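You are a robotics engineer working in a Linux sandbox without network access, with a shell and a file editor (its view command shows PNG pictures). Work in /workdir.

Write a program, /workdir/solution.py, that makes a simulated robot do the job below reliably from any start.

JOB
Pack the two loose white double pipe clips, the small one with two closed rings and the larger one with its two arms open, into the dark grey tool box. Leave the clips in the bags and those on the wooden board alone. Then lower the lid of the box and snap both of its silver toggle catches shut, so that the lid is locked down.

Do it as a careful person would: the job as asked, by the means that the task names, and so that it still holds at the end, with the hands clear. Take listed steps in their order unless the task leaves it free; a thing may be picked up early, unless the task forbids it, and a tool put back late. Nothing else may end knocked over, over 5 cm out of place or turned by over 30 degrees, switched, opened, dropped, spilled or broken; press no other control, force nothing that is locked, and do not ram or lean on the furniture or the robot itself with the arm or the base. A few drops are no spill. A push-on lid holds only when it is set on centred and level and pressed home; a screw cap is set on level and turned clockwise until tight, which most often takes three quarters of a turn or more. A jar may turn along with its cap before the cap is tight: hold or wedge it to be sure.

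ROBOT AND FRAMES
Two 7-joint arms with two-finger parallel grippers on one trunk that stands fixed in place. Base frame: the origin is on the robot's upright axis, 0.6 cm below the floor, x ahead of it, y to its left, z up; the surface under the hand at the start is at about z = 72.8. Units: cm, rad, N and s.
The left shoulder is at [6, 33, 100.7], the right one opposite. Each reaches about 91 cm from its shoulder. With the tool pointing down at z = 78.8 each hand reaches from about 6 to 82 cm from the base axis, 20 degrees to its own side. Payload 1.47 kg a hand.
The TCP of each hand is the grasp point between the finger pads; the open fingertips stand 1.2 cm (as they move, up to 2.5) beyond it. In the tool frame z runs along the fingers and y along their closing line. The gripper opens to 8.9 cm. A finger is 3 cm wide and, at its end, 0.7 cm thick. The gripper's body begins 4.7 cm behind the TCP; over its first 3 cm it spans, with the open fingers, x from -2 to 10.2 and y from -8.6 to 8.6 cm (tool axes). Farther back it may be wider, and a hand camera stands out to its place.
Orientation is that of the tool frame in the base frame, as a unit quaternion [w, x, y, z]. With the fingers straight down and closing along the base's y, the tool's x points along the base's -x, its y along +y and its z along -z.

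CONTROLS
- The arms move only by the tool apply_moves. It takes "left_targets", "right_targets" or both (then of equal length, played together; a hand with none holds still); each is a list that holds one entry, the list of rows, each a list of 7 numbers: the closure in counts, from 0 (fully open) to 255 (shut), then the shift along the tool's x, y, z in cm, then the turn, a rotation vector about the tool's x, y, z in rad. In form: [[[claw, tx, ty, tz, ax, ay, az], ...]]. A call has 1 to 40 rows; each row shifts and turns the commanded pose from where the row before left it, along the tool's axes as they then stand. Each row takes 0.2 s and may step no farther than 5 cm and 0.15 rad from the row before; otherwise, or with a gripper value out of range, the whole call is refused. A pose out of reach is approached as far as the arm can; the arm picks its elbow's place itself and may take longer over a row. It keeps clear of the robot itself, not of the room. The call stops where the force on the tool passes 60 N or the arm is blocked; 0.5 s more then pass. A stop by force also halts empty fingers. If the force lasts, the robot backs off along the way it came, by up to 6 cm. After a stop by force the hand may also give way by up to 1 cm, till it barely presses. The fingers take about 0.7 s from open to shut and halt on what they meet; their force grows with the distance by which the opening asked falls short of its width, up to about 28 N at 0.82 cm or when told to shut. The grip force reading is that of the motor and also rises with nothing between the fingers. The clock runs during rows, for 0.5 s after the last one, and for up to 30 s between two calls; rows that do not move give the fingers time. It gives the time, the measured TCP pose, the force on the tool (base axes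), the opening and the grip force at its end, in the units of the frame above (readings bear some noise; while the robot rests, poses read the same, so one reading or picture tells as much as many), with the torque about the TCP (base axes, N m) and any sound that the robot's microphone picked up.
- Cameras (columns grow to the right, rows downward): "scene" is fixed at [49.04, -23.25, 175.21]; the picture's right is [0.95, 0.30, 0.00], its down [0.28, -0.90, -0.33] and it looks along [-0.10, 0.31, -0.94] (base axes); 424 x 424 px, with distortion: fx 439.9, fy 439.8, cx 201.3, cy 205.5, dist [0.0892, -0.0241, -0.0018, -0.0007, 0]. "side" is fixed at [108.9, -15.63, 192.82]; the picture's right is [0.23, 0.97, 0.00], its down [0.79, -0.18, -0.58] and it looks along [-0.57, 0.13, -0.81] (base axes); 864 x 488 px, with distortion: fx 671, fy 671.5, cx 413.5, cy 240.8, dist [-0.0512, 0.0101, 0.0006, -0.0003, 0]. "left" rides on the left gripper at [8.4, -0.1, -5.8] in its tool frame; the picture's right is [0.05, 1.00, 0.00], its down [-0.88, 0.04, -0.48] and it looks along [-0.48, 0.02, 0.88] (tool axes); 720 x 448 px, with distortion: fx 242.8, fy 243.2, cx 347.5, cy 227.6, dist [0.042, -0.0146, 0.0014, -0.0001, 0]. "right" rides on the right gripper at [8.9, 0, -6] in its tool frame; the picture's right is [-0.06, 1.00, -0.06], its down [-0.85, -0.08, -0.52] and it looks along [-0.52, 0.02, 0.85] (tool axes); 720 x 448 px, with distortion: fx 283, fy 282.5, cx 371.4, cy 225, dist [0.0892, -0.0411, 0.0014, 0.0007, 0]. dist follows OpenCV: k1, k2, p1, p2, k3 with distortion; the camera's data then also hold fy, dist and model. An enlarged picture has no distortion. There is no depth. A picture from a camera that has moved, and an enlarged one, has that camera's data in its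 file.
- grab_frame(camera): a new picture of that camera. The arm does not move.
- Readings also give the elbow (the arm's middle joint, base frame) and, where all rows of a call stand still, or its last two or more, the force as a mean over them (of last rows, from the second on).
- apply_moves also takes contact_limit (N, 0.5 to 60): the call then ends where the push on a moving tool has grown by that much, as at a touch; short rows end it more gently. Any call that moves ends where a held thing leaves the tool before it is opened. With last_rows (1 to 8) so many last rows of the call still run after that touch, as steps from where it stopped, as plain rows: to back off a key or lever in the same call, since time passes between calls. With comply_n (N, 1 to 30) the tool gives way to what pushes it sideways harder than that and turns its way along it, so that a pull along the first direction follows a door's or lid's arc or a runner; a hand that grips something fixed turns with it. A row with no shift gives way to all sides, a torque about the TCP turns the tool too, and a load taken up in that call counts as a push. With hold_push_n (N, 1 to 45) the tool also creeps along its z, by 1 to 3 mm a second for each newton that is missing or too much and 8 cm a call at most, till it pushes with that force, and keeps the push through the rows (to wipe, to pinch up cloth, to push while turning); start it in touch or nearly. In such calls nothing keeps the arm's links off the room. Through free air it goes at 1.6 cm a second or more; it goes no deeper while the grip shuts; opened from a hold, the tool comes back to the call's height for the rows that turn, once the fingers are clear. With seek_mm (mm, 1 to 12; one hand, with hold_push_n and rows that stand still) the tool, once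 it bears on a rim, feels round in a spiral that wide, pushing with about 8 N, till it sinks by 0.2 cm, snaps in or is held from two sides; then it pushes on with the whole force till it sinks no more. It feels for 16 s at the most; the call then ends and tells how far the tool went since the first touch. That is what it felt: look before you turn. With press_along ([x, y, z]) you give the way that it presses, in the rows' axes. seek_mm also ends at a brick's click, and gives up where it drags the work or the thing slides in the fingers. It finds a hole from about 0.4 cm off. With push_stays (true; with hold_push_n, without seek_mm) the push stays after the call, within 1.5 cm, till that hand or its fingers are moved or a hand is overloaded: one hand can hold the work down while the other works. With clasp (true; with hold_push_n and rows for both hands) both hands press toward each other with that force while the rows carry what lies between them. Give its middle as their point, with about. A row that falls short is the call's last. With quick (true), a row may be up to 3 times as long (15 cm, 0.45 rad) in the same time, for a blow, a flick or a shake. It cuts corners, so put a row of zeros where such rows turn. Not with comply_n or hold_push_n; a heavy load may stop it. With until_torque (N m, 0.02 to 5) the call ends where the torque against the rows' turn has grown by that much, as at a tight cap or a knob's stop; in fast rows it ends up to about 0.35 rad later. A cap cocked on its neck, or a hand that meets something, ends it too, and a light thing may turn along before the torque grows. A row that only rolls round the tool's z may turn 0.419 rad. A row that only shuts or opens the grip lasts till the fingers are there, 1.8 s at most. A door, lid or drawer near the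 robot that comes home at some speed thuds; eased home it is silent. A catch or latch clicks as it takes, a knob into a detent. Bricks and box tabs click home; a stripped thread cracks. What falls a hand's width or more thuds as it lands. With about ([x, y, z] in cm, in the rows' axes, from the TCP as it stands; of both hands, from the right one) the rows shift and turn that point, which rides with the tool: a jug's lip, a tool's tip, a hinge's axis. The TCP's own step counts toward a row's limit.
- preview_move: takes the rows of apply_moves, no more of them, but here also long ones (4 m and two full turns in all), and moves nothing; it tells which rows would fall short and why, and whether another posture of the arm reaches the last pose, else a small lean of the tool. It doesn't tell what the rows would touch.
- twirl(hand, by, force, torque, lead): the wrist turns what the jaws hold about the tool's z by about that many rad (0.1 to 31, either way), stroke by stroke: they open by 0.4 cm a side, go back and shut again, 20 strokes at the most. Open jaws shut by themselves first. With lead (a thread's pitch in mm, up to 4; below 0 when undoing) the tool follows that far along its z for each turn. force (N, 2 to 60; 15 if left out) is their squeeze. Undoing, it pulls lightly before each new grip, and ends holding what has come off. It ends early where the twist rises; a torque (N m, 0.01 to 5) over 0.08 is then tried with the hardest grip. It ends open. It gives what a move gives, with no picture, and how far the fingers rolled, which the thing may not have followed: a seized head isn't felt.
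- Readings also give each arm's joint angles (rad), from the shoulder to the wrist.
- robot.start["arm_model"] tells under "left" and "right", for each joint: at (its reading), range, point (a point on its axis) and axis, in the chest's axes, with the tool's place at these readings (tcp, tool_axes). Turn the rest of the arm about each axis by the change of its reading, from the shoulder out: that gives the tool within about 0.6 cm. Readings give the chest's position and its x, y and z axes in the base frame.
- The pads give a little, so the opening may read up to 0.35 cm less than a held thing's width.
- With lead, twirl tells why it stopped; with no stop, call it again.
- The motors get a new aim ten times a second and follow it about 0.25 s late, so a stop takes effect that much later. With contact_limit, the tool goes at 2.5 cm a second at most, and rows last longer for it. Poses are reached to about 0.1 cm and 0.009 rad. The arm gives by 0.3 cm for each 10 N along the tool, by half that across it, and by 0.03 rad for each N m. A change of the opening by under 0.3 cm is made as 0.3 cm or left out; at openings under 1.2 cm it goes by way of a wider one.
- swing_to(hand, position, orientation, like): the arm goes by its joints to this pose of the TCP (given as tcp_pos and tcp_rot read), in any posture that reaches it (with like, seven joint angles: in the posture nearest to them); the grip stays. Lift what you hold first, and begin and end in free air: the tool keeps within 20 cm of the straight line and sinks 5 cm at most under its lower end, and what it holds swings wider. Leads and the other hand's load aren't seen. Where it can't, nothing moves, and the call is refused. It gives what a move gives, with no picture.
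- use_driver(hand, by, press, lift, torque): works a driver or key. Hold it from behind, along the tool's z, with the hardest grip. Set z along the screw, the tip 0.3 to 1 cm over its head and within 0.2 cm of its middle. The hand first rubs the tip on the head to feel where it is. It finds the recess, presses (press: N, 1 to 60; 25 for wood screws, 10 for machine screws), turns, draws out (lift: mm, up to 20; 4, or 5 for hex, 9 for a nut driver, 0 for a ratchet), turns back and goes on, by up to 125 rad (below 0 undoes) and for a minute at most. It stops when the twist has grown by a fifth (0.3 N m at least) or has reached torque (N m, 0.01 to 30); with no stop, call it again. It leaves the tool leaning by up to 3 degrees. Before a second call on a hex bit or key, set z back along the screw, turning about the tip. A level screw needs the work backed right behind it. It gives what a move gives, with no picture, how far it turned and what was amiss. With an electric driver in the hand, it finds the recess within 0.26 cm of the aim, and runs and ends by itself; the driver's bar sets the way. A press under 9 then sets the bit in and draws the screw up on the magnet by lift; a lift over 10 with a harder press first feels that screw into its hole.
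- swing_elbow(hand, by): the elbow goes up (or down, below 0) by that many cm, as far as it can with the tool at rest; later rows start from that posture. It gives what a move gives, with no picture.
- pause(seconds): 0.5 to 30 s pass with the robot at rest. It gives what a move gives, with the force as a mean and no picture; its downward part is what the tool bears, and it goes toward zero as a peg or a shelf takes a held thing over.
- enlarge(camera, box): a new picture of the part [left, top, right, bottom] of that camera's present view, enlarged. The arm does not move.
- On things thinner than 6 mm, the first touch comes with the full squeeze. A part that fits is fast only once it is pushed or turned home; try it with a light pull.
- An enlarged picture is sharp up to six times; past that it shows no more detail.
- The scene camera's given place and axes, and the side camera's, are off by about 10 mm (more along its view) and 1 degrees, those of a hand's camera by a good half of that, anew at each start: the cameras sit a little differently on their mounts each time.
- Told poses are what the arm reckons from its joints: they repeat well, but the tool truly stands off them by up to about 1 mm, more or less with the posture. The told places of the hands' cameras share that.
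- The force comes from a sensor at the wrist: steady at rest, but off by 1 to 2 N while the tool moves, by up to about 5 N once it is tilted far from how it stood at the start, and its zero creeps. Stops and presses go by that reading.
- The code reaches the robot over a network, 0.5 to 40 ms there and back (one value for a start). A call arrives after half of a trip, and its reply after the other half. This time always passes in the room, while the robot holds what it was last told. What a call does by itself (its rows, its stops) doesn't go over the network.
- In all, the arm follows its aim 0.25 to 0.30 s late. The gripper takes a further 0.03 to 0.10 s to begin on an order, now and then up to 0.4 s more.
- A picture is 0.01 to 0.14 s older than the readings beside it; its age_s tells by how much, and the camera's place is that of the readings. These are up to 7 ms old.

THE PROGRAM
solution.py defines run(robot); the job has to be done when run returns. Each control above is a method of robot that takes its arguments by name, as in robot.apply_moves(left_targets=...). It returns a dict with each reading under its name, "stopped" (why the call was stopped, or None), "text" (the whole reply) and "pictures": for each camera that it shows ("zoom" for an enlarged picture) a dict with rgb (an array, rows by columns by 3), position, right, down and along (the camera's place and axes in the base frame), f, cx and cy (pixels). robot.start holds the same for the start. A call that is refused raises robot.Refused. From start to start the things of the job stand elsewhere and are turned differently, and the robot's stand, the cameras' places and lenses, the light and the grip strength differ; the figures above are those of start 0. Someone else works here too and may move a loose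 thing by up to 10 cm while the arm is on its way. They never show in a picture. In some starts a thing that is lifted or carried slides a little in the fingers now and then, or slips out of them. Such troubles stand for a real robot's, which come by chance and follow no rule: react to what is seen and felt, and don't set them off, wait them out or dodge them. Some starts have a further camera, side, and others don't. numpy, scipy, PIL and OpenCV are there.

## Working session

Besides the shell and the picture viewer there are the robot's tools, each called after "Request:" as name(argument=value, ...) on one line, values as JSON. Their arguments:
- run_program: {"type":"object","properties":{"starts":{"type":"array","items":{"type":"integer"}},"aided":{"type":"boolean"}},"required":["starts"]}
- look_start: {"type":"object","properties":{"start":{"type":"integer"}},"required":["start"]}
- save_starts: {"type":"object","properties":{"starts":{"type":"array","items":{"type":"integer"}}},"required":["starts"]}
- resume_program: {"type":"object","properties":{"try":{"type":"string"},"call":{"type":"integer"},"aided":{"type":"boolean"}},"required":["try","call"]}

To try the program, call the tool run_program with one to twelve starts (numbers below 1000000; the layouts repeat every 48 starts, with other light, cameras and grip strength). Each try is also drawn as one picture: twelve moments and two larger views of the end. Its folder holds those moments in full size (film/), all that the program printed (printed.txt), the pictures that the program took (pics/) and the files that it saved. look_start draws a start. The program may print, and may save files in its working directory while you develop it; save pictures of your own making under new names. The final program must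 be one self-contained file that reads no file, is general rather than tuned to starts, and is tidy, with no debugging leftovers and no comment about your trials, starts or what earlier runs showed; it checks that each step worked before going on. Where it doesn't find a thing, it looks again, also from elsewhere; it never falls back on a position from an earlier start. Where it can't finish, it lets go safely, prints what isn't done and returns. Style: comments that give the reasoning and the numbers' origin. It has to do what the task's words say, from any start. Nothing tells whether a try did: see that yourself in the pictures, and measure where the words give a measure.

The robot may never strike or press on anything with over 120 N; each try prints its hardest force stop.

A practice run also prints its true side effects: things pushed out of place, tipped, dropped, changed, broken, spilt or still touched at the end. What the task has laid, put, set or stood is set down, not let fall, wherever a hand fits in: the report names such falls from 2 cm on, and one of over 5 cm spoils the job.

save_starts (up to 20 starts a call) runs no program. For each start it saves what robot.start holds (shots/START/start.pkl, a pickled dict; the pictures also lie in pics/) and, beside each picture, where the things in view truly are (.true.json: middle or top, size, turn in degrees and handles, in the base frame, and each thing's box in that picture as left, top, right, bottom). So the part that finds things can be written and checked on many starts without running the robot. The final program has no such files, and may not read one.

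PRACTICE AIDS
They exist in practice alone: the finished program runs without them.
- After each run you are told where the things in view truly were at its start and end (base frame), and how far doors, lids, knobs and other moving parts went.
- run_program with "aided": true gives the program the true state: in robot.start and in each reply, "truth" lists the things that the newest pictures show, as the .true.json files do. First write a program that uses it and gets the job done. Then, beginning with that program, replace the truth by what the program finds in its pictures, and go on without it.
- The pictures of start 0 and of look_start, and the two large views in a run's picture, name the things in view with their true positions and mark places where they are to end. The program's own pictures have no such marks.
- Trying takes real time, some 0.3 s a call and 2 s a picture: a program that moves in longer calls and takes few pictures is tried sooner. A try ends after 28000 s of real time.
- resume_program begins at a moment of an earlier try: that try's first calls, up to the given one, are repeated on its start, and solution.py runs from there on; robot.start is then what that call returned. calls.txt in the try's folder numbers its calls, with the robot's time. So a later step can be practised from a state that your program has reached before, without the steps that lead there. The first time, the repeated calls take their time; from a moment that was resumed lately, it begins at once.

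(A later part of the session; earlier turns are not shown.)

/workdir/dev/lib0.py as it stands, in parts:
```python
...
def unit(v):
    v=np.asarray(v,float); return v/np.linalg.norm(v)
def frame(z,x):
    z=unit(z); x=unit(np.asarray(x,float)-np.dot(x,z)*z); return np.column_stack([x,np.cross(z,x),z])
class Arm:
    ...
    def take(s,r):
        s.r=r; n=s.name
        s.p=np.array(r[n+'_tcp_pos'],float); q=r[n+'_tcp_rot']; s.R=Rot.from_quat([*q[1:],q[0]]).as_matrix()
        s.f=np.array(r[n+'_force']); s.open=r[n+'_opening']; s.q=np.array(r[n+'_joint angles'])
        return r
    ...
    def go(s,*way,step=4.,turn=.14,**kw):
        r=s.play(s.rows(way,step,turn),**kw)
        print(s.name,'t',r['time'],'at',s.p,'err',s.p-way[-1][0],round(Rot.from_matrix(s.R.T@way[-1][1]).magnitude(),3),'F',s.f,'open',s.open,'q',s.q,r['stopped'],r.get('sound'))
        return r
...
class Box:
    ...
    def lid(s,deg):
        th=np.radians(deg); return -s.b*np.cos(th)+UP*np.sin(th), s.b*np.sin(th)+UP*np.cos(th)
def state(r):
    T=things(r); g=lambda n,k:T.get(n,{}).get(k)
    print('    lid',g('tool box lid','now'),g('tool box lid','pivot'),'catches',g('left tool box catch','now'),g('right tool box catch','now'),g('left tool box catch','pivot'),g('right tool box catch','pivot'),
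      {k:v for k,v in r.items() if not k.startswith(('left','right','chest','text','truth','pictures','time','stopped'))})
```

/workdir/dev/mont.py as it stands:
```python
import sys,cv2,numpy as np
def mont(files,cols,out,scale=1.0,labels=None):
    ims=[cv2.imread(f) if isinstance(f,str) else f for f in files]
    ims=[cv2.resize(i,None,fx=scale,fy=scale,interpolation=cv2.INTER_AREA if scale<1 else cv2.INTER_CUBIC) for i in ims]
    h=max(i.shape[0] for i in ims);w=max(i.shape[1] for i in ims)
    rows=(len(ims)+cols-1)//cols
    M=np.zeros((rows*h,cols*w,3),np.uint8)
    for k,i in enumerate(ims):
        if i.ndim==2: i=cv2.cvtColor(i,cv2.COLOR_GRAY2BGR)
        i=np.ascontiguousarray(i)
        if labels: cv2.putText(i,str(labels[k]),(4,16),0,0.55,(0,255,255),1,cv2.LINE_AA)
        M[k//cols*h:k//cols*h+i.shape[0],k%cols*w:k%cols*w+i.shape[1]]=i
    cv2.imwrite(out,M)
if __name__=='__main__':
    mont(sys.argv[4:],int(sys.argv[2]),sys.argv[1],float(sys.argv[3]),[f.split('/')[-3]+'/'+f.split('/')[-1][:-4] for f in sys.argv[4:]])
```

Request:
run_program(starts=[0,7,30], aided=true)

```text
start 0: the program ran to its end; ended at 27 s after 24 calls; force stops 0; side effects: none; picture: runs/006_start0/film.png
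truly, at the start (base frame, cm): small double pipe clip middle [56.5, -10.6, 73.5], turned -84.0 degrees; tool box top [52.2, 15.1, 73.2], turned -83.0 degrees; large double pipe clip middle [42.8, -20.5, 73.5], turned 75.0 degrees; tool box lid middle [69.7, 17.3, 95.1], turned to 105.0 degrees (shut 0.0, open 105.0); left tool box catch middle [37.2, 24.6, 82.6], turned to 80.0 degrees (shut 0.0, open 80.0); right tool box catch middle [40.1, 2.1, 82.6], turned to 80.0 degrees (shut 0.0, open 80.0)
truly, at the end (base frame, cm): small double pipe clip middle [56.5, -10.6, 73.5], turned -84.0 degrees; tool box top [52.2, 15.1, 73.2], turned -83.0 degrees; large double pipe clip middle [42.8, -20.5, 73.5], turned 75.0 degrees; tool box lid middle [69.7, 17.3, 95.1], turned to 105.0 degrees (shut 0.0, open 105.0); left tool box catch middle [37.2, 24.6, 82.6], turned to 80.0 degrees (shut 0.0, open 80.0); right tool box catch middle [40.1, 2.1, 82.6], turned to 80.0 degrees (shut 0.0, open 80.0); clear pipe clip bag middle [74.6, -8.0, 75.8], turned -87.0 degrees; small loose clip left lid middle [57.7, -8.7, 73.5], turned to -0.0 degrees (shut 0.0, open 150.0); small loose clip right lid middle [58.1, -12.2, 73.5], turned to -0.0 degrees (shut 0.0, open 150.0); tool box middle [52.2, 15.1, 79.0], turned -83.0 degrees; waste pipe adaptor middle [56.3, -26.8, 75.0], turned -50.0 degrees; valve cap middle [61.0, -33.5, 76.5], turned -92.0 degrees; large loose clip right lid middle [41.2, -17.2, 73.5], turned to 70.0 degrees (shut 0.0, open 150.0); air admittance valve middle [61.0, -33.5, 74.5], turned -92.0 degrees; large clip jaw middle [42.0, -19.7, 73.5], turned to -5.0 degrees (shut -5.0, open 20.0)
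truly, parts that move: tool box lid turns from 0 (shut) to 105 (open) degrees: 105 at the start, 105 to 105 on the way, 105 at the end; left tool box catch turns from 0 (shut) to 80 (open) degrees: 80 at the start, 80 to 80 on the way, 80 at the end; right tool box catch turns from 0 (shut) to 80 (open) degrees: 80 at the start, 80 to 80 on the way, 80 at the end; small loose clip right lid turns from 0 (shut) to 150 (open) degrees: -0 at the start, -0 to -0 on the way, -0 at the end; small loose clip left lid turns from 0 (shut) to 150 (open) degrees: -0 at the start, -0 to -0 on the way, -0 at the end; large clip jaw turns from -5 (shut) to 20 (open) degrees: -5 at the start, -5 to -5 on the way, -5 at the end; large loose clip right lid turns from 0 (shut) to 150 (open) degrees: 70 at the start, 70 to 70 on the way, 70 at the end; small push-fit elbow collet slides from 0 (shut) to 1 (open) mm: -0 at the start, -0 to -0 on the way, -0 at the end
es 80.0 80.0 [40.0, 25.0, 82.7] [42.9, 2.4, 82.7] {}
right t 16.1 at [ 68.21  -9.67 107.5 ] err [ 9.58 -6.22  5.24] 1.295 F [-0.6  0.1 -0.1] open 8.89 q [-0.67  2.06  2.23  1.7  -1.39  1.05 -3.06] None None
    lid 105.0 [62.9, 16.4, 85.3] catches 80.0 80.0 [40.0, 25.0, 82.7] [42.9, 2.4, 82.7] {}
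right t 16.9 at [ 68.07  -9.62 107.51] err [12.26 -5.81  6.68] 1.45 F [-0.5  0.1 -0.2] open 8.89 q [-0.67  2.07  2.23  1.71 -1.39  1.04 -3.06] None None
    lid 105.0 [62.9, 16.4, 85.3] catches 80.0 80.0 [40.0, 25.0, 82.7] [42.9, 2.4, 82.7] {}
right t 17.7 at [ 67.93  -9.52 107.49] err [14.65 -5.39  8.57] 1.61 F [-0.6  0.1 -0.2] open 8.89 q [-0.69  2.05  2.21  1.71 -1.38  1.03 -3.06] None None
    lid 105.0 [62.9, 16.4, 85.3] catches 80.0 80.0 [40.0, 25.0, 82.7] [42.9, 2.4, 82.7] {}
right t 18.5 at [ 67.7   -9.45 107.47] err [16.58 -5.04 10.86] 1.768 F [-0.6  0.1 -0.4] open 8.89 q [-0.69  2.06  2.2   1.73 -1.39  1.02 -3.06] None None
    lid 105.0 [62.9, 16.4, 85.3] catches 80.0 80.0 [40.0, 25.0, 82.7] [42.9, 2.4, 82.7] {}
right t 19.2 at [ 67.44  -9.43 107.37] err [18.05 -4.8  13.42] 1.929 F [-0.4  0.2 -0.3] open 8.89 q [-0.7   2.07  2.19  1.75 -1.41  1.01 -3.05] None None
    lid 105.0 [62.9, 16.4, 85.3] catches 80.0 80.0 [40.0, 25.0, 82.7] [42.9, 2.4, 82.7] {}
right t 20.0 at [ 67.18  -9.25 107.35] err [19.04 -4.46 16.33] 2.087 F [-0.5  0.1 -0.3] open 8.89 q [-0.72  2.06  2.17  1.76 -1.4   0.99 -3.06] None None
    lid 105.0 [62.9, 16.4, 85.3] catches 80.0 80.0 [40.0, 25.0, 82.7] [42.9, 2.4, 82.7] {}
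right t 20.8 at [ 67.06  -9.19 107.28] err [19.35 -4.34 17.79] 2.16 F [-0.4  0.  -0.5] open 8.89 q [-0.72  2.06  2.17  1.77 -1.4   0.99 -3.06] None None
    lid 105.0 [62.9, 16.4, 85.3] catches 80.0 80.0 [40.0, 25.0, 82.7] [42.9, 2.4, 82.7] {}
right t 21.6 at [ 66.77  -9.09 107.3 ] err [19.35 -4.2  15.95] 2.231 F [-0.5  0.5 -0.3] open 8.89 q [-0.73  2.06  2.16  1.79 -1.42  0.98 -3.06] None None
    lid 105.0 [62.9, 16.4, 85.3] catches 80.0 80.0 [40.0, 25.0, 82.7] [42.9, 2.4, 82.7] {}
right t 25.2 at [ 64.43  -7.01 110.21] err [16.82 -0.63 19.46] 2.054 F [-0.5  0.2 -0.2] open 8.89 q [-0.74  2.05  2.14  1.91 -1.56  0.89 -3.05] None None
    lid 105.0 [62.9, 16.4, 85.3] catches 80.0 80.0 [40.0, 25.0, 82.7] [42.9, 2.4, 82.7] {}
right t 27.0 at [ 63.71  -6.66 110.46] err [15.65  3.19 19.71] 2.016 F [-0.5  0.2 -0.2] open 8.89 q [-0.75  2.06  2.13  1.94 -1.59  0.87 -3.06] None None
    lid 105.0 [62.9, 16.4, 85.3] catches 80.0 80.0 [40.0, 25.0, 82.7] [42.9, 2.4, 82.7] {}

start 7: the program ran to its end; ended at 38 s after 24 calls; force stops 0; side effects: none; picture: runs/006_start7/film.png
truly, at the start (base frame, cm): small double pipe clip middle [46.7, -33.6, 72.6], turned -91.0 degrees; tool box top [50.2, -5.7, 72.3], turned 66.0 degrees; large double pipe clip middle [61.9, -42.7, 72.7], turned -74.0 degrees; tool box lid middle [35.8, 0.6, 92.1], turned to 105.0 degrees (shut 0.0, open 105.0); left tool box catch middle [57.2, -19.7, 81.0], turned to 80.0 degrees (shut 0.0, open 80.0); right tool box catch middle [65.2, -1.3, 81.0], turned to 80.0 degrees (shut 0.0, open 80.0)
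truly, at the end (base frame, cm): small double pipe clip middle [46.7, -33.6, 72.6], turned -91.0 degrees; tool box top [50.2, -5.7, 72.3], turned 66.0 degrees; large double pipe clip middle [61.9, -42.7, 72.7], turned -74.0 degrees; tool box lid middle [35.8, 0.6, 92.1], turned to 105.0 degrees (shut 0.0, open 105.0); left tool box catch middle [57.2, -19.7, 81.0], turned to 80.0 degrees (shut 0.0, open 80.0); right tool box catch middle [65.2, -1.3, 81.0], turned to 80.0 degrees (shut 0.0, open 80.0); small loose clip left lid middle [48.2, -31.8, 72.6], turned to -0.0 degrees (shut 0.0, open 150.0); small loose clip right lid middle [48.1, -35.4, 72.6], turned to -0.0 degrees (shut 0.0, open 150.0); waste pipe adaptor middle [53.3, -43.1, 74.1], turned -130.0 degrees; large loose clip left lid middle [63.1, -38.8, 72.7], turned to 97.0 degrees (shut 0.0, open 150.0); tool box middle [50.2, -5.7, 77.6], turned 66.0 degrees; large clip jaw middle [62.6, -41.8, 72.7], turned to -5.0 degrees (shut -5.0, open 20.0); large clip jaw middle [62.9, -43.0, 72.7], turned to -5.0 degrees (shut -5.0, open 20.0); swept waste bend middle [45.1, -51.1, 74.2], turned -127.0 degrees; large loose clip right lid middle [64.9, -44.7, 72.7], turned to 70.0 degrees (shut 0.0, open 150.0); valve cap middle [61.1, -54.8, 75.7], turned -111.0 degrees
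truly, parts that move: tool box lid turns from 0 (shut) to 105 (open) degrees: 105 at the start, 105 to 105 on the way, 105 at the end; left tool box catch turns from 0 (shut) to 80 (open) degrees: 80 at the start, 80 to 80 on the way, 80 at the end; right tool box catch turns from 0 (shut) to 80 (open) degrees: 80 at the start, 80 to 80 on the way, 80 at the end; small loose clip left lid turns from 0 (shut) to 150 (open) degrees: -0 at the start, -0 to -0 on the way, -0 at the end; small loose clip right lid turns from 0 (shut) to 150 (open) degrees: -0 at the start, -0 to -0 on the way, -0 at the end; large loose clip left lid turns from 0 (shut) to 150 (open) degrees: 97 at the start, 97 to 97 on the way, 97 at the end; large clip jaw turns from -5 (shut) to 20 (open) degrees: -5 at the start, -5 to -5 on the way, -5 at the end; large clip jaw turns from -5 (shut) to 20 (open) degrees: -5 at the start, -5 to -5 on the way, -5 at the end
{}
right t 16.1 at [ 22.14 -23.84 105.03] err [-17.86  -4.37   6.9 ] 0.717 F [-0.2  0.   0.6] open 8.89 q [-0.63 -2.02 -0.37  3.1   0.68  1.74 -1.04] None None
    lid 105.0 [41.5, -1.9, 83.5] catches 80.0 80.0 [54.9, -18.7, 81.1] [62.9, -0.3, 81.1] {}
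right t 16.8 at [ 22.14 -23.85 105.03] err [-20.11  -3.4    8.1 ] 0.817 F [-0.2 -0.1  0.8] open 8.89 q [-0.63 -2.02 -0.37  3.1   0.68  1.74 -1.04] None None
    lid 105.0 [41.5, -1.9, 83.5] catches 80.0 80.0 [54.9, -18.7, 81.1] [62.9, -0.3, 81.1] {}
right t 17.6 at [ 22.14 -23.85 105.03] err [-22.14  -2.52   9.71] 0.938 F [-0.2 -0.1  0.7] open 8.89 q [-0.63 -2.02 -0.37  3.1   0.68  1.74 -1.04] None None
    lid 105.0 [41.5, -1.9, 83.5] catches 80.0 80.0 [54.9, -18.7, 81.1] [62.9, -0.3, 81.1] {}
right t 18.3 at [ 22.14 -23.85 105.03] err [-23.88  -1.76  11.68] 1.072 F [-0.2  0.   0.8] open 8.89 q [-0.63 -2.02 -0.37  3.1   0.68  1.74 -1.04] None None
    lid 105.0 [41.5, -1.9, 83.5] catches 80.0 80.0 [54.9, -18.7, 81.1] [62.9, -0.3, 81.1] {}
right t 19.1 at [ 22.14 -23.85 105.03] err [-25.28  -1.15  13.94] 1.216 F [-0.4  0.   0.7] open 8.89 q [-0.63 -2.02 -0.37  3.1   0.68  1.74 -1.04] None None
    lid 105.0 [41.5, -1.9, 83.5] catches 80.0 80.0 [54.9, -18.7, 81.1] [62.9, -0.3, 81.1] {}
right t 19.8 at [ 22.14 -23.85 105.03] err [-26.3   -0.71  16.44] 1.367 F [-0.2 -0.1  0.8] open 8.89 q [-0.63 -2.02 -0.37  3.1   0.68  1.74 -1.04] None None
    lid 105.0 [41.5, -1.9, 83.5] catches 80.0 80.0 [54.9, -18.7, 81.1] [62.9, -0.3, 81.1] {}
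right t 20.6 at [ 22.14 -23.85 105.03] err [-26.65  -0.55  17.75] 1.444 F [-0.3 -0.1  0.6] open 8.89 q [-0.63 -2.02 -0.37  3.1   0.68  1.74 -1.04] None None
    lid 105.0 [41.5, -1.9, 83.5] catches 80.0 80.0 [54.9, -18.7, 81.1] [62.9, -0.3, 81.1] {}
right t 21.4 at [ 22.14 -23.85 105.03] err [-26.9   -0.45  15.48] 1.522 F [-0.3  0.   0.6] open 8.89 q [-0.63 -2.02 -0.37  3.1   0.68  1.74 -1.04] None None
    lid 105.0 [41.5, -1.9, 83.5] catches 80.0 80.0 [54.9, -18.7, 81.1] [62.9, -0.3, 81.1] {}
right t 27.1 at [ 32.95 -24.8  106.72] err [-15.49  -0.02  17.77] 0.975 F [-0.3 -0.2  0.4] open 8.89 q [-0.51 -1.05 -0.08  2.89  1.1   1.48 -1.16] None None
    lid 105.0 [41.5, -1.9, 83.5] catches 80.0 80.0 [54.9, -18.7, 81.1] [62.9, -0.3, 81.1] {}
right t 37.5 at [ 47.02 -28.07  89.05] err [-0.03 -0.08  0.1 ] 0.005 F [-0.5 -0.4  0.5] open 8.89 q [-0.4   0.36 -0.13  2.46  1.49  1.65 -1.25] None None
    lid 105.0 [41.5, -1.9, 83.5] catches 80.0 80.0 [54.9, -18.7, 81.1] [62.9, -0.3, 81.1] {}

start 30: the program ran to its end; ended at 26 s after 24 calls; force stops 0; side effects: none; picture: runs/006_start30/film.png
truly, at the start (base frame, cm): small double pipe clip middle [61.9, -27.8, 82.5], turned -51.0 degrees; tool box top [59.5, 8.5, 82.2], turned -90.0 degrees; large double pipe clip middle [44.7, -24.8, 82.5], turned -56.0 degrees; tool box lid middle [79.7, 8.6, 107.3], turned to 105.0 degrees (shut 0.0, open 105.0); left tool box catch middle [43.9, 21.3, 93.1], turned to 80.0 degrees (shut 0.0, open 80.0); right tool box catch middle [44.1, -4.6, 93.1], turned to 80.0 degrees (shut 0.0, open 80.0)
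truly, at the end (base frame, cm): small double pipe clip middle [61.9, -27.8, 82.5], turned -51.0 degrees; tool box top [59.5, 8.5, 82.2], turned -90.0 degrees; large double pipe clip middle [44.7, -24.8, 82.5], turned -56.0 degrees; tool box lid middle [79.7, 8.6, 107.3], turned to 105.0 degrees (shut 0.0, open 105.0); left tool box catch middle [43.9, 21.3, 93.1], turned to 80.0 degrees (shut 0.0, open 80.0); right tool box catch middle [44.1, -4.6, 93.1], turned to 80.0 degrees (shut 0.0, open 80.0); clear pipe clip bag middle [83.4, -18.6, 85.1], turned -90.0 degrees; waste pipe adaptor middle [65.0, -41.9, 84.2], turned -116.0 degrees; large loose clip right lid middle [48.5, -25.9, 82.5], turned to 70.0 degrees (shut 0.0, open 150.0); large clip jaw middle [45.9, -24.7, 82.5], turned to -5.0 degrees (shut -5.0, open 20.0)
truly, parts that move: tool box lid turns from 0 (shut) to 105 (open) degrees: 105 at the start, 105 to 105 on the way, 105 at the end; left tool box catch turns from 0 (shut) to 80 (open) degrees: 80 at the start, 80 to 80 on the way, 80 at the end; right tool box catch turns from 0 (shut) to 80 (open) degrees: 80 at the start, 80 to 80 on the way, 80 at the end; small loose clip left lid turns from 0 (shut) to 150 (open) degrees: -0 at the start, -0 to -0 on the way, -0 at the end; small loose clip right lid turns from 0 (shut) to 150 (open) degrees: -0 at the start, -0 to -0 on the way, -0 at the end; small clip jaw turns from -5 (shut) to 20 (open) degrees: -5 at the start, -5 to -5 on the way, -5 at the end; small clip jaw turns from -5 (shut) to 20 (open) degrees: -5 at the start, -5 to -5 on the way, -5 at the end; large loose clip right lid turns from 0 (shut) to 150 (open) degrees: 70 at the start, 70 to 70 on the way, 70 at the end
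80.0 80.0 [47.1, 21.3, 93.2] [47.3, -4.6, 93.2] {}
right t 15.8 at [ 70.95 -20.23 119.97] err [ 6.95 -6.84  4.05] 1.264 F [ 0.3 -0.4  0.8] open 8.88 q [ 2.66 -1.83 -0.44  1.34 -1.5   1.5  -3.06] None None
    lid 105.0 [71.7, 8.6, 96.2] catches 80.0 80.0 [47.1, 21.3, 93.2] [47.3, -4.6, 93.2] {}
right t 16.7 at [ 70.95 -20.23 119.97] err [10.25 -6.82  5.72] 1.426 F [ 0.2 -0.6  0.9] open 8.88 q [ 2.66 -1.83 -0.44  1.34 -1.5   1.5  -3.06] None None
    lid 105.0 [71.7, 8.6, 96.2] catches 80.0 80.0 [47.1, 21.3, 93.2] [47.3, -4.6, 93.2] {}
right t 17.6 at [ 70.94 -20.23 119.97] err [13.21 -6.8   7.93] 1.59 F [ 0.3 -0.6  0.7] open 8.88 q [ 2.66 -1.83 -0.44  1.34 -1.5   1.5  -3.06] None None
    lid 105.0 [71.7, 8.6, 96.2] catches 80.0 80.0 [47.1, 21.3, 93.2] [47.3, -4.6, 93.2] {}
right t 18.6 at [ 70.94 -20.23 119.97] err [15.75 -6.78 10.63] 1.755 F [ 0.2 -0.6  0.9] open 8.88 q [ 2.66 -1.83 -0.44  1.34 -1.5   1.5  -3.06] None None
    lid 105.0 [71.7, 8.6, 96.2] catches 80.0 80.0 [47.1, 21.3, 93.2] [47.3, -4.6, 93.2] {}
right t 19.5 at [ 70.94 -20.23 119.97] err [17.77 -6.76 13.72] 1.922 F [ 0.4 -0.5  0.8] open 8.88 q [ 2.66 -1.83 -0.44  1.34 -1.5   1.5  -3.06] None None
    lid 105.0 [71.7, 8.6, 96.2] catches 80.0 80.0 [47.1, 21.3, 93.2] [47.3, -4.6, 93.2] {}
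right t 21.0 at [ 70.96 -20.29 119.75] err [19.26 -6.81 16.9 ] 2.088 F [ 0.9 -0.2  0.9] open 8.88 q [ 2.7  -1.85 -0.37  1.34 -1.56  1.55 -3.06] None None
    lid 105.0 [71.7, 8.6, 96.2] catches 80.0 80.0 [47.1, 21.3, 93.2] [47.3, -4.6, 93.2] {}
right t 21.8 at [ 70.98 -20.33 119.74] err [19.78 -6.85 18.68] 2.173 F [ 0.8 -0.1  1. ] open 8.88 q [ 2.7  -1.85 -0.37  1.34 -1.56  1.54 -3.06] None None
    lid 105.0 [71.7, 8.6, 96.2] catches 80.0 80.0 [47.1, 21.3, 93.2] [47.3, -4.6, 93.2] {}
right t 22.6 at [ 70.84 -20.34 119.74] err [19.98 -6.85 17.49] 2.258 F [ 0.9 -0.3  0.5] open 8.88 q [ 2.72 -1.86 -0.34  1.35 -1.59  1.57 -3.06] None None
    lid 105.0 [71.7, 8.6, 96.2] catches 80.0 80.0 [47.1, 21.3, 93.2] [47.3, -4.6, 93.2] {}
right t 24.1 at [ 70.77 -20.34 119.56] err [19.9  -5.35 17.91] 2.249 F [ 0.7 -0.8  0.8] open 8.88 q [ 2.72 -1.87 -0.34  1.37 -1.59  1.56 -3.06] None None
    lid 105.0 [71.7, 8.6, 96.2] catches 80.0 80.0 [47.1, 21.3, 93.2] [47.3, -4.6, 93.2] {}
right t 25.6 at [ 70.68 -20.36 119.44] err [19.78 -1.87 17.79] 2.248 F [ 0.8 -0.5  0.5] open 8.88 q [ 2.71 -1.87 -0.35  1.38 -1.59  1.56 -3.06] None None
    lid 105.0 [71.7, 8.6, 96.2] catches 80.0 80.0 [47.1, 21.3, 93.2] [47.3, -4.6, 93.2] {}
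```

```bash
cd /workdir; head -7 runs/006_start0/printed.txt | cut -c1-200;  head -7 runs/006_start7/printed.txt | cut -c1-200; python3 dev/mont.py /tmp/a.png 2 .7 $(ls runs/006_start{0,7}/pics/*side.png | grep -v 000_ | sed -n '1p;3p;4p;6p')
```

```text
left t 3.0 at [ 29.99  45.05 119.93] err [-0.01  0.05  0.  ] 0.004 F [ 0.1 -0.1 -0.2] open 8.89 q [ 0.72 -0.82 -0.54  1.85 -0.42  1.99 -1.43] None None
right t 5.3 at [ 53.47 -13.02 123.82] err [-10.04   1.59  -0.08] 0.617 F [-0.1  0.  -0.1] open 8.89 q [ 0.43  0.58 -0.12  0.37  0.09  2.19 -1.81] None None
right t 6.4 at [ 53.63 -13.05 123.74] err [-9.88  1.56 -0.08] 2.113 F [-0.1  0.  -0.3] open 8.89 q [ 0.43  0.56 -0.1   0.42  0.07  2.16 -1.74] None None
right t 11.3 at [ 68.7  -10.42 107.36] err [-4.81 -0.81  5.29] 0.646 F [-0.3 -0.3 -0.3] open 8.89 q [-0.67  2.05  2.24  1.68 -1.38  1.07 -3.06] None None
right t 12.1 at [ 68.6  -10.2  107.41] err [-3.89 -8.53  5.34] 0.646 F [-0.7  0.3 -0.2] open 8.89 q [-0.67  2.05  2.24  1.68 -1.38  1.07 -3.05] None None
right t 13.0 at [ 68.55 -10.12 107.41] err [-1.55 -8.14  4.5 ] 0.74 F [-0.6  0.1  0. ] open 8.89 q [-0.67  2.05  2.23  1.68 -1.38  1.06 -3.06] None None
    lid 105.0 [62.9, 16.4, 85.3] catches 80.0 80.0 [40.0, 25.0, 82.7] [42.9, 2.4, 82.7] {}
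left t 3.0 at [ 29.94  45.02 124.04] err [-0.06  0.02  0.  ] 0.004 F [-0.2  0.1  0.2] open 8.89 q [ 0.22 -0.57 -0.36  1.69 -0.21  1.99 -1.74] None None
right t 6.0 at [ 15.8  -26.96 117.27] err [-0.01  0.07 -0.03] 0.003 F [0.  0.2 0. ] open 8.89 q [ 0.54 -1.07  0.01  2.17  0.    2.04 -1.03] None None
right t 8.9 at [ 15.8  -27.09 117.33] err [-0.01 -0.06  0.06] 0.003 F [-0.2 -0.2 -0.1] open 8.89 q [-0.15 -1.11  0.16  2.15  0.17  2.09  0.01] None None
right t 11.5 at [ 22.1  -23.88 105.02] err [-3.71 -1.85  7.19] 0.741 F [-0.4 -0.1  1. ] open 8.89 q [-0.64 -2.02 -0.38  3.1   0.67  1.74 -1.04] None None
right t 12.3 at [ 22.07 -23.88 105.03] err [-6.93 -9.19  7.2 ] 0.745 F [-0.3  0.   0.8] open 8.89 q [-0.64 -2.02 -0.38  3.1   0.67  1.74 -1.04] None None
right t 13.0 at [ 22.07 -23.89 105.03] err [-8.82 -8.38  6.45] 0.678 F [-0.3  0.   0.9] open 8.89 q [-0.64 -2.02 -0.38  3.1   0.67  1.74 -1.04] None None
    lid 105.0 [41.5, -1.9, 83.5] catches 80.0 80.0 [54.9, -18.7, 81.1] [62.9, -0.3, 81.1] {}
```

View /tmp/a.png

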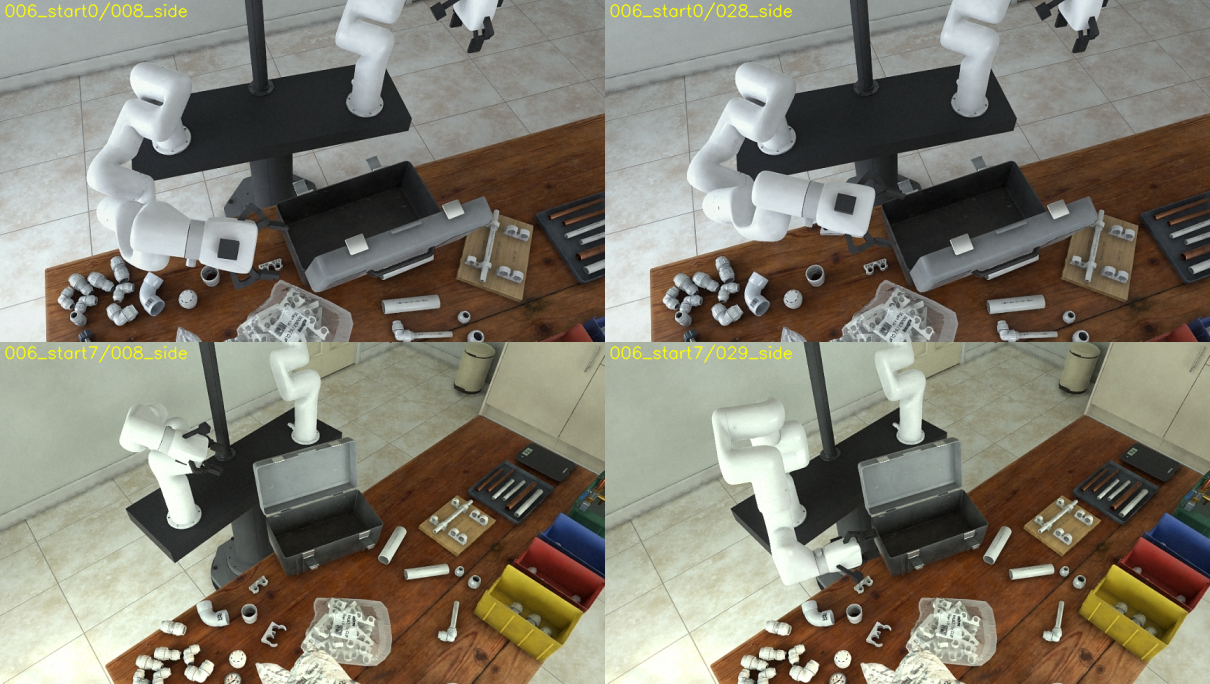

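```bash
cd /workdir; cat > dev/kin.py <<'E'
class Chain:
    def __init__(self, start, hand):
        m = start["arm_model"][hand]
        A = np.array(start["chest axes"], float); o = np.array(start["chest position"], float)
        self.q0 = np.array(m["at"]); self.lo, self.hi = np.array(m["range"]).T
        self.points = np.array(m["point"]) @ A + o; self.axes = np.array(m["axis"]) @ A
        self.axes /= np.linalg.norm(self.axes, axis=1)[:, None]
        self.tcp = np.array(m["tcp"]) @ A + o; self.tool = Rot.from_matrix((np.array(m["tool_axes"]) @ A).T).as_matrix()
    def fk(self, q):
        turns = Rot.from_rotvec(self.axes * (q - self.q0)[:, None]).as_matrix()
        R, t = np.eye(3), np.zeros(3); P = np.empty((7, 3)); A = np.empty((7, 3))
        for i in range(7):
            P[i] = R @ self.points[i] + t; A[i] = R @ self.axes[i]
            R = R @ turns[i]; t = P[i] - R @ self.points[i]
        return R @ self.tcp + t, R @ self.tool, P, A
    def ik(self, p, R, q, rounds=60, rest=None, pull=0.):
        q = np.array(q, float)
        for k in range(rounds):
            p1, R1, P, A = self.fk(q)
            e = np.r_[(p - p1) / 30, Rot.from_matrix(R @ R1.T).as_rotvec()]
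            n = np.linalg.norm(e)
            if n < 2e-3 and (k > rounds // 2 or not pull): return q, n
            J = np.vstack([np.cross(A, p1 - P).T / 30, A.T])
            K = J.T @ np.linalg.inv(J @ J.T + 2e-3 * np.eye(6))
            d = K @ e
            if pull and k <= rounds // 2:
                g = pull * rest(q); d += g - K @ (J @ g)
            q = np.clip(q + d * min(1, .4 / max(1e-9, np.abs(d).max())), self.lo, self.hi)
        return q, n
E
cat > /tmp/r.py <<'E'
exec(open('dev/lib0.py').read()); exec(open('dev/kin.py').read())
def sim(s,h,way):
    d=pickle.load(open(f'shots/{s}/start.pkl','rb')); C=Chain(d,h); q=C.q0
    for p1,R1,qt in way:
        p,R,_,_=C.fk(q); rv=Rot.from_matrix(R.T@R1).as_rotvec()
        for t in np.linspace(0,1,30): q,e=C.ik(p+(np.array(p1)-p)*t,R@Rot.from_rotvec(rv*t).as_matrix(),q)
        print(q,np.array(qt),round(e,3),C.fk(np.array(qt))[0],C.fk(q)[2][3],C.fk(np.array(qt))[2][3]); q=np.array(qt)
sim(0,'right',[([48,-20,92],frame([0,0,-1],[-1,0,0]),[0.49, -0.044, -0.188, 2.227, -0.009, 0.956, -2.834])])
sim(0,'left',[([45,30,130],frame([0,-1,0.3],[0,0,1]),[ 1.13,-0.75,-1.26,2.03,1.15,1.52,-1.73])])
sim(0,'right',[([45,-15,112],frame([0,0,-1],[-1,0,0]),[ 0.55,-0.15,-0.1,1.76,-0.02,1.53,-2.69]),([45,-15,112],frame([0,0,-1],[0,1,0]),[ 0.44,-0.15,-0.,1.76,-0.,1.53,-1.14])])
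sim(0,'left',[([30,45,119.93],frame([0,0,-1],[0,-1,0]),[ 0.72,-0.82,-0.54,1.85,-0.42,1.99,-1.43])])
sim(7,'left',[([30,45,124],frame([0,0,-1],[0,-1,0]),[ 0.22,-0.57,-0.36,1.69,-0.21,1.99,-1.74])])
sim(7,'right',[([15.8,-27,117.3],frame([0,0,-1],[0,1,0]),[0.54,-1.07,0.01,2.17,0.,2.04,-1.03]),([15.8,-27,117.3],frame([0,0,-1],[1,0,0]),[-0.15,-1.11,0.16,2.15,0.17,2.09,0.01])])
E
python3 /tmp/r.py; python3 - <<'E'
import pickle,numpy as np,os
for s in sorted(map(int,os.listdir('/workdir/shots')))[::3]:
    d=pickle.load(open(f'/workdir/shots/{s}/start.pkl','rb')); print(s,d['left_joint angles'],d['right_joint angles'],d['left_tcp_rot'],d['right_tcp_rot'])
E
```

```text
[ 0.5  -0.05 -0.2   2.23 -0.01  0.95 -2.83] [ 0.49 -0.04 -0.19  2.23 -0.01  0.96 -2.83] 0.001 [ 48.13 -19.94  92.19] [  9.85 -32.1  130.23] [  9.88 -32.06 130.22]
[ 1.13 -0.75 -1.26  2.04  1.16  1.53 -1.74] [ 1.13 -0.75 -1.26  2.03  1.15  1.52 -1.73] 0.0 [ 45.12  30.   130.09] [  2.45  52.05 123.3 ] [  2.51  52.12 123.25]
[ 0.56 -0.15 -0.11  1.77 -0.02  1.53 -2.69] [ 0.55 -0.15 -0.1   1.76 -0.02  1.53 -2.69] 0.0 [ 44.98 -14.85 112.18] [  6.93 -33.12 130.47] [  6.95 -33.05 130.47]
[ 0.45 -0.15 -0.01  1.77 -0.    1.53 -1.14] [ 0.44 -0.15 -0.    1.76 -0.    1.53 -1.14] 0.0 [ 44.89 -14.7  112.21] [  6.75 -32.74 130.48] [  6.74 -32.67 130.48]
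[ 0.73 -0.82 -0.54  1.85 -0.43  2.   -1.42] [ 0.72 -0.82 -0.54  1.85 -0.42  1.99 -1.43] 0.0 [ 30.1   44.9  120.01] [ -5.88  47.31 123.94] [ -6.    47.12 124.  ]
[ 0.22 -0.57 -0.36  1.69 -0.21  1.98 -1.74] [ 0.22 -0.57 -0.36  1.69 -0.21  1.99 -1.74] 0.001 [ 29.96  45.08 123.98] [ -5.15  37.29 127.97] [ -5.01  37.34 128.02]
[ 0.55 -1.06  0.    2.16  0.    2.04 -1.02] [ 0.54 -1.07  0.01  2.17  0.    2.04 -1.03] 0.0 [ 15.72 -26.93 117.14] [-13.74 -44.98 119.51] [-13.92 -44.89 119.38]
[-0.17 -1.12  0.17  2.15  0.17  2.1  -0.  ] [-0.15 -1.11  0.16  2.15  0.17  2.09  0.01] 0.0 [ 15.99 -27.07 117.34] [-17.61 -28.18 118.2 ] [-17.56 -28.61 118.38]
0 [1.429, -0.635, -0.698, 1.723, -0.415, 1.906, -2.45] [0.625, -0.134, -0.005, 1.384, -0.002, 1.892, -2.522] [0.0, 0.0, 1.0, 0.0] [0.0, 0.001, 1.0, 0.0]
3 [0.833, -0.19, -0.206, 1.412, -0.04, 1.915, -2.525] [1.059, -0.253, -0.384, 1.456, -0.101, 1.922, -2.491] [0.001, 0.0, 1.0, -0.001] [0.0, 0.0, 1.0, 0.0]
6 [1.077, -0.463, -0.389, 1.653, -0.18, 1.915, -2.478] [0.709, -0.227, 0.061, 1.445, 0.016, 1.925, -2.368] [0.0, 0.0, 1.0, -0.001] [-0.001, 0.0, 1.0, 0.0]
9 [0.836, -0.251, -0.173, 1.747, -0.042, 1.642, -2.478] [1.19, -0.52, -0.447, 1.705, -0.229, 1.902, -2.421] [0.0, 0.001, 1.0, 0.0] [0.001, 0.0, 1.0, 0.0]
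12 [0.904, -0.414, -0.304, 1.445, -0.138, 2.089, -2.585] [0.66, -0.18, 0.084, 1.269, 0.017, 2.051, -2.391] [0.0, 0.0, 1.0, 0.0] [0.0, 0.0, 1.0, 0.0]
15 [0.604, -0.154, 0.005, 1.408, 0.0, 1.885, -2.532] [1.19, -0.689, -0.44, 1.934, -0.284, 1.84, -2.381] [0.0, 0.0, 1.0, 0.0] [-0.001, -0.001, 1.0, 0.0]
18 [0.899, -0.291, -0.264, 1.571, -0.079, 1.85, -2.515] [1.229, -0.48, -0.473, 1.674, -0.225, 1.894, -2.41] [0.0, -0.001, 1.0, 0.0] [0.001, 0.001, 1.0, -0.001]
21 [0.712, -0.232, -0.019, 1.175, -0.003, 2.201, -2.449] [0.703, -0.047, 0.061, 0.979, 0.003, 2.21, -2.375] [-0.001, -0.001, 1.0, 0.0] [0.0, 0.001, 1.0, 0.0]
24 [1.105, -0.41, -0.41, 1.497, -0.178, 2.019, -2.494] [0.817, -0.171, -0.187, 1.403, -0.035, 1.908, -2.519] [-0.001, 0.0, 1.0, 0.001] [0.0, 0.001, 1.0, 0.0]
27 [-1.044, -0.682, 0.37, 1.655, 0.271, 2.119, 2.532] [0.885, 0.056, 0.075, 1.208, -0.005, 1.878, -2.182] [0.0, 0.0, 1.0, 0.0] [0.0, 0.0, 1.0, 0.0]
30 [0.717, -0.215, -0.007, 1.187, -0.003, 2.169, -2.431] [0.644, -0.229, 0.038, 1.201, 0.01, 2.169, -2.454] [0.001, -0.001, 1.0, 0.001] [0.0, 0.0, 1.0, 0.0]
33 [0.944, -0.466, -0.311, 1.733, -0.145, 1.854, -2.517] [0.576, -0.12, 0.072, 1.459, 0.009, 1.803, -2.492] [0.0, 0.0, 1.0, 0.001] [0.0, 0.0, 1.0, 0.0]
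48 [0.895, -0.497, -0.29, 1.616, -0.152, 2.0, -2.571] [0.878, -0.25, -0.215, 1.689, -0.052, 1.696, -2.478] [0.001, 0.002, 1.0, 0.0] [0.0, 0.0, 1.0, 0.0]
96 [1.499, -0.684, -0.653, 1.545, -0.468, 2.121, -2.435] [0.606, -0.129, 0.07, 1.576, 0.009, 1.693, -2.466] [0.0, 0.0, 1.0, 0.0] [0.0, 0.0, 1.0, 0.0]
```

```bash
cd /workdir; cat >> dev/kin.py <<'E'
    def nominal(self,p,R):
        S=self.points[0]; sg=self.axes[0][2]
        w=p-R[:,2]*24.7-S; bear=np.arctan2(w[1],w[0])
        q=np.array([sg*bear,0.,0,1.7,0,1.2,0])
        p0,R0,_,_=self.fk(q)
        sw=Rot.align_vectors([R[:,2]],[R0[:,2]])[0]
        roll=Rot.from_matrix((sw.as_matrix()@R0).T@R).as_rotvec()[2]
        for t in np.linspace(0,1,7)[1:]:
            q,e=self.ik(p0+(p-p0)*t,Rot.from_rotvec(sw.as_rotvec()*t).as_matrix()@R0@Rot.from_rotvec([0,0,roll*t]).as_matrix(),q,rounds=12 if t<1 else 40,rest=lambda q:-q*[0,0,1,0,0,0,0],pull=.5)
        return q,e
_f=open('log.txt','w')
import builtins
def log(*a): builtins.print(*a,file=_f,flush=True)
def swing(A,p,R):
    q,e=Chain(A.robot.start,A.name).nominal(np.array(p,float),R)
    r=A.take(A.robot.swing_to(hand=A.name,position=list(map(float,p)),orientation=Rot.from_matrix(R).as_quat(scalar_first=True).tolist(),like=q.tolist()))
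    log('swing',q,e,A.q,A.p-p,r['stopped'],r['time'])
E
cat dev/lib0.py dev/kin.py > solution.py; cat >> solution.py <<'E'
print=log
def run(robot):
    L=Arm(robot,'left');R=Arm(robot,'right'); B=Box(robot.start)
    s=-B.a*np.sign(B.a[1]); sg=-np.sign(B.b[0])
    L.go(([30,45,L.p[2]],frame([0,0,-1],[0,-1,0])))
    def pose(deg,out=0,n=None):
        er,en=B.lid(deg); n=.21*B.H if n is None else n
        t=max(0,deg-60)/45*.4
        z=unit(-s+en*t)
        return (B.pv+s*(B.L/2-1.0)-z*out+er*(.53*B.L-5)+en*n,frame(z,sg*er))
    swing(R,*pose(105,8))
    R.go(pose(105),step=1.5)
    robot.grab_frame(camera='side')
    for d in (97,90,80,70,60,50,40,30,20,10,5):
        state(R.go(pose(d),step=1.5))
    robot.grab_frame(camera='side')
    state(R.go(pose(0,0,4.45+1.6),step=1.5))
    state(R.go(pose(0,1.3,4.45+1.),step=.5))
    state(R.go(pose(0,5,4.45+1.),step=.5))
    robot.grab_frame(camera='side')
E
```

```text
(no output)
```

Request:
run_program(starts=[0,5], aided=true)

```text
start 0: the program ran to its end; ended at 27 s after 20 calls; force stops 0; side effects: none; picture: runs/007_start0/film.png
truly, at the start (base frame, cm): small double pipe clip middle [56.5, -10.6, 73.5], turned -84.0 degrees; tool box top [52.2, 15.1, 73.2], turned -83.0 degrees; large double pipe clip middle [42.8, -20.5, 73.5], turned 75.0 degrees; tool box lid middle [69.7, 17.3, 95.1], turned to 105.0 degrees (shut 0.0, open 105.0); left tool box catch middle [37.2, 24.6, 82.6], turned to 80.0 degrees (shut 0.0, open 80.0); right tool box catch middle [40.1, 2.1, 82.6], turned to 80.0 degrees (shut 0.0, open 80.0)
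truly, at the end (base frame, cm): small double pipe clip middle [56.5, -10.6, 73.5], turned -84.0 degrees; tool box top [52.0, 16.2, 73.2], turned -81.0 degrees; large double pipe clip middle [42.8, -20.5, 73.5], turned 75.0 degrees; tool box lid middle [51.5, 16.1, 89.5], turned to -0.0 degrees (shut 0.0, open 105.0); left tool box catch middle [36.8, 25.3, 82.6], turned to 80.0 degrees (shut 0.0, open 80.0); right tool box catch middle [40.3, 2.8, 82.6], turned to 80.0 degrees (shut 0.0, open 80.0); small loose clip left lid middle [57.7, -8.7, 73.5], turned to -0.0 degrees (shut 0.0, open 150.0); small loose clip right lid middle [58.1, -12.2, 73.5], turned to -0.0 degrees (shut 0.0, open 150.0); large loose clip right lid middle [41.2, -17.2, 73.5], turned to 70.0 degrees (shut 0.0, open 150.0); large clip jaw middle [42.0, -19.7, 73.5], turned to -5.0 degrees (shut -5.0, open 20.0); large clip jaw middle [41.7, -20.8, 73.5], turned to -5.0 degrees (shut -5.0, open 20.0); large loose clip left lid middle [39.8, -23.2, 73.5], turned to 97.0 degrees (shut 0.0, open 150.0); waste pipe adaptor middle [56.3, -26.8, 75.0], turned -50.0 degrees; valve cap middle [61.0, -33.5, 76.5], turned -92.0 degrees; tool box middle [52.0, 16.2, 79.0], turned -81.0 degrees; clear pipe clip bag middle [74.6, -8.0, 75.8], turned -87.0 degrees
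truly, parts that move: tool box lid turns from 0 (shut) to 105 (open) degrees: 105 at the start, -0 to 105 on the way, -0 at the end; left tool box catch turns from 0 (shut) to 80 (open) degrees: 80 at the start, 80 to 80 on the way, 80 at the end; right tool box catch turns from 0 (shut) to 80 (open) degrees: 80 at the start, 80 to 80 on the way, 80 at the end; small loose clip right lid turns from 0 (shut) to 150 (open) degrees: -0 at the start, -0 to -0 on the way, -0 at the end; small loose clip left lid turns from 0 (shut) to 150 (open) degrees: -0 at the start, -0 to -0 on the way, -0 at the end; small push-fit elbow collet slides from 0 (shut) to 1 (open) mm: -0 at the start, -0 to -0 on the way, -0 at the end; small push-fit elbow collar turns from 0 (shut) to 90 (open) degrees: 0 at the start, 0 to 0 on the way, 0 at the end; small push-fit elbow collar turns from 0 (shut) to 90 (open) degrees: 0 at the start, 0 to 0 on the way, 0 at the end

start 5: the program ran to its end; ended at 26 s after 20 calls; force stops 0; side effects: none; picture: runs/007_start5/film.png
truly, at the start (base frame, cm): small double pipe clip middle [60.2, -30.4, 71.8], turned -173.0 degrees; tool box top [51.8, 18.4, 71.6], turned -93.0 degrees; large double pipe clip middle [51.6, -30.3, 71.9], turned 106.0 degrees; tool box lid middle [67.9, 17.7, 92.1], turned to 105.0 degrees (shut 0.0, open 105.0); left tool box catch middle [40.0, 29.0, 80.9], turned to 80.0 degrees (shut 0.0, open 80.0); right tool box catch middle [39.1, 8.9, 80.9], turned to 80.0 degrees (shut 0.0, open 80.0)
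truly, at the end (base frame, cm): small double pipe clip middle [60.2, -30.4, 71.8], turned -173.0 degrees; tool box top [49.5, 21.5, 71.6], turned -96.0 degrees; large double pipe clip middle [51.6, -30.3, 71.9], turned 106.0 degrees; tool box lid middle [65.4, 19.9, 92.1], turned to 105.0 degrees (shut 0.0, open 105.0); left tool box catch middle [38.2, 32.8, 80.9], turned to 80.0 degrees (shut 0.0, open 80.0); right tool box catch middle [36.2, 12.7, 80.9], turned to 80.0 degrees (shut 0.0, open 80.0); tool box middle [49.5, 21.5, 77.3], turned -96.0 degrees; large loose clip right lid middle [48.6, -28.2, 71.9], turned to 70.0 degrees (shut 0.0, open 150.0); large clip jaw middle [50.6, -30.0, 71.9], turned to -5.0 degrees (shut -5.0, open 20.0); large loose clip left lid middle [50.5, -34.0, 71.9], turned to 97.0 degrees (shut 0.0, open 150.0); wide waste pipe middle [71.0, 16.8, 73.2], turned -83.0 degrees; small loose clip right lid middle [58.6, -32.0, 71.8], turned to -0.0 degrees (shut 0.0, open 150.0); small loose clip left lid middle [62.1, -31.6, 71.8], turned to -0.0 degrees (shut 0.0, open 150.0); clear pipe clip bag middle [79.8, -15.2, 74.1], turned -146.0 degrees; waste pipe adaptor middle [60.3, -38.6, 73.3], turned -113.0 degrees; small push-fit elbow collet middle [84.6, 6.7, 72.5], slid to -0.0 (shut 0.0, open 0.1)
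truly, parts that move: tool box lid turns from 0 (shut) to 105 (open) degrees: 105 at the start, 105 to 105 on the way, 105 at the end; left tool box catch turns from 0 (shut) to 80 (open) degrees: 80 at the start, 80 to 80 on the way, 80 at the end; right tool box catch turns from 0 (shut) to 80 (open) degrees: 80 at the start, 80 to 80 on the way, 80 at the end; small push-fit elbow collet slides from 0 (shut) to 1 (open) mm: -0 at the start, -0 to -0 on the way, -0 at the end; small push-fit elbow collar turns from 0 (shut) to 90 (open) degrees: 0 at the start, 0 to 0 on the way, 0 at the end; small loose clip left lid turns from 0 (shut) to 150 (open) degrees: -0 at the start, -0 to -0 on the way, -0 at the end; small loose clip right lid turns from 0 (shut) to 150 (open) degrees: -0 at the start, -0 to -0 on the way, -0 at the end; large loose clip right lid turns from 0 (shut) to 150 (open) degrees: 70 at the start, 70 to 70 on the way, 70 at the end
```

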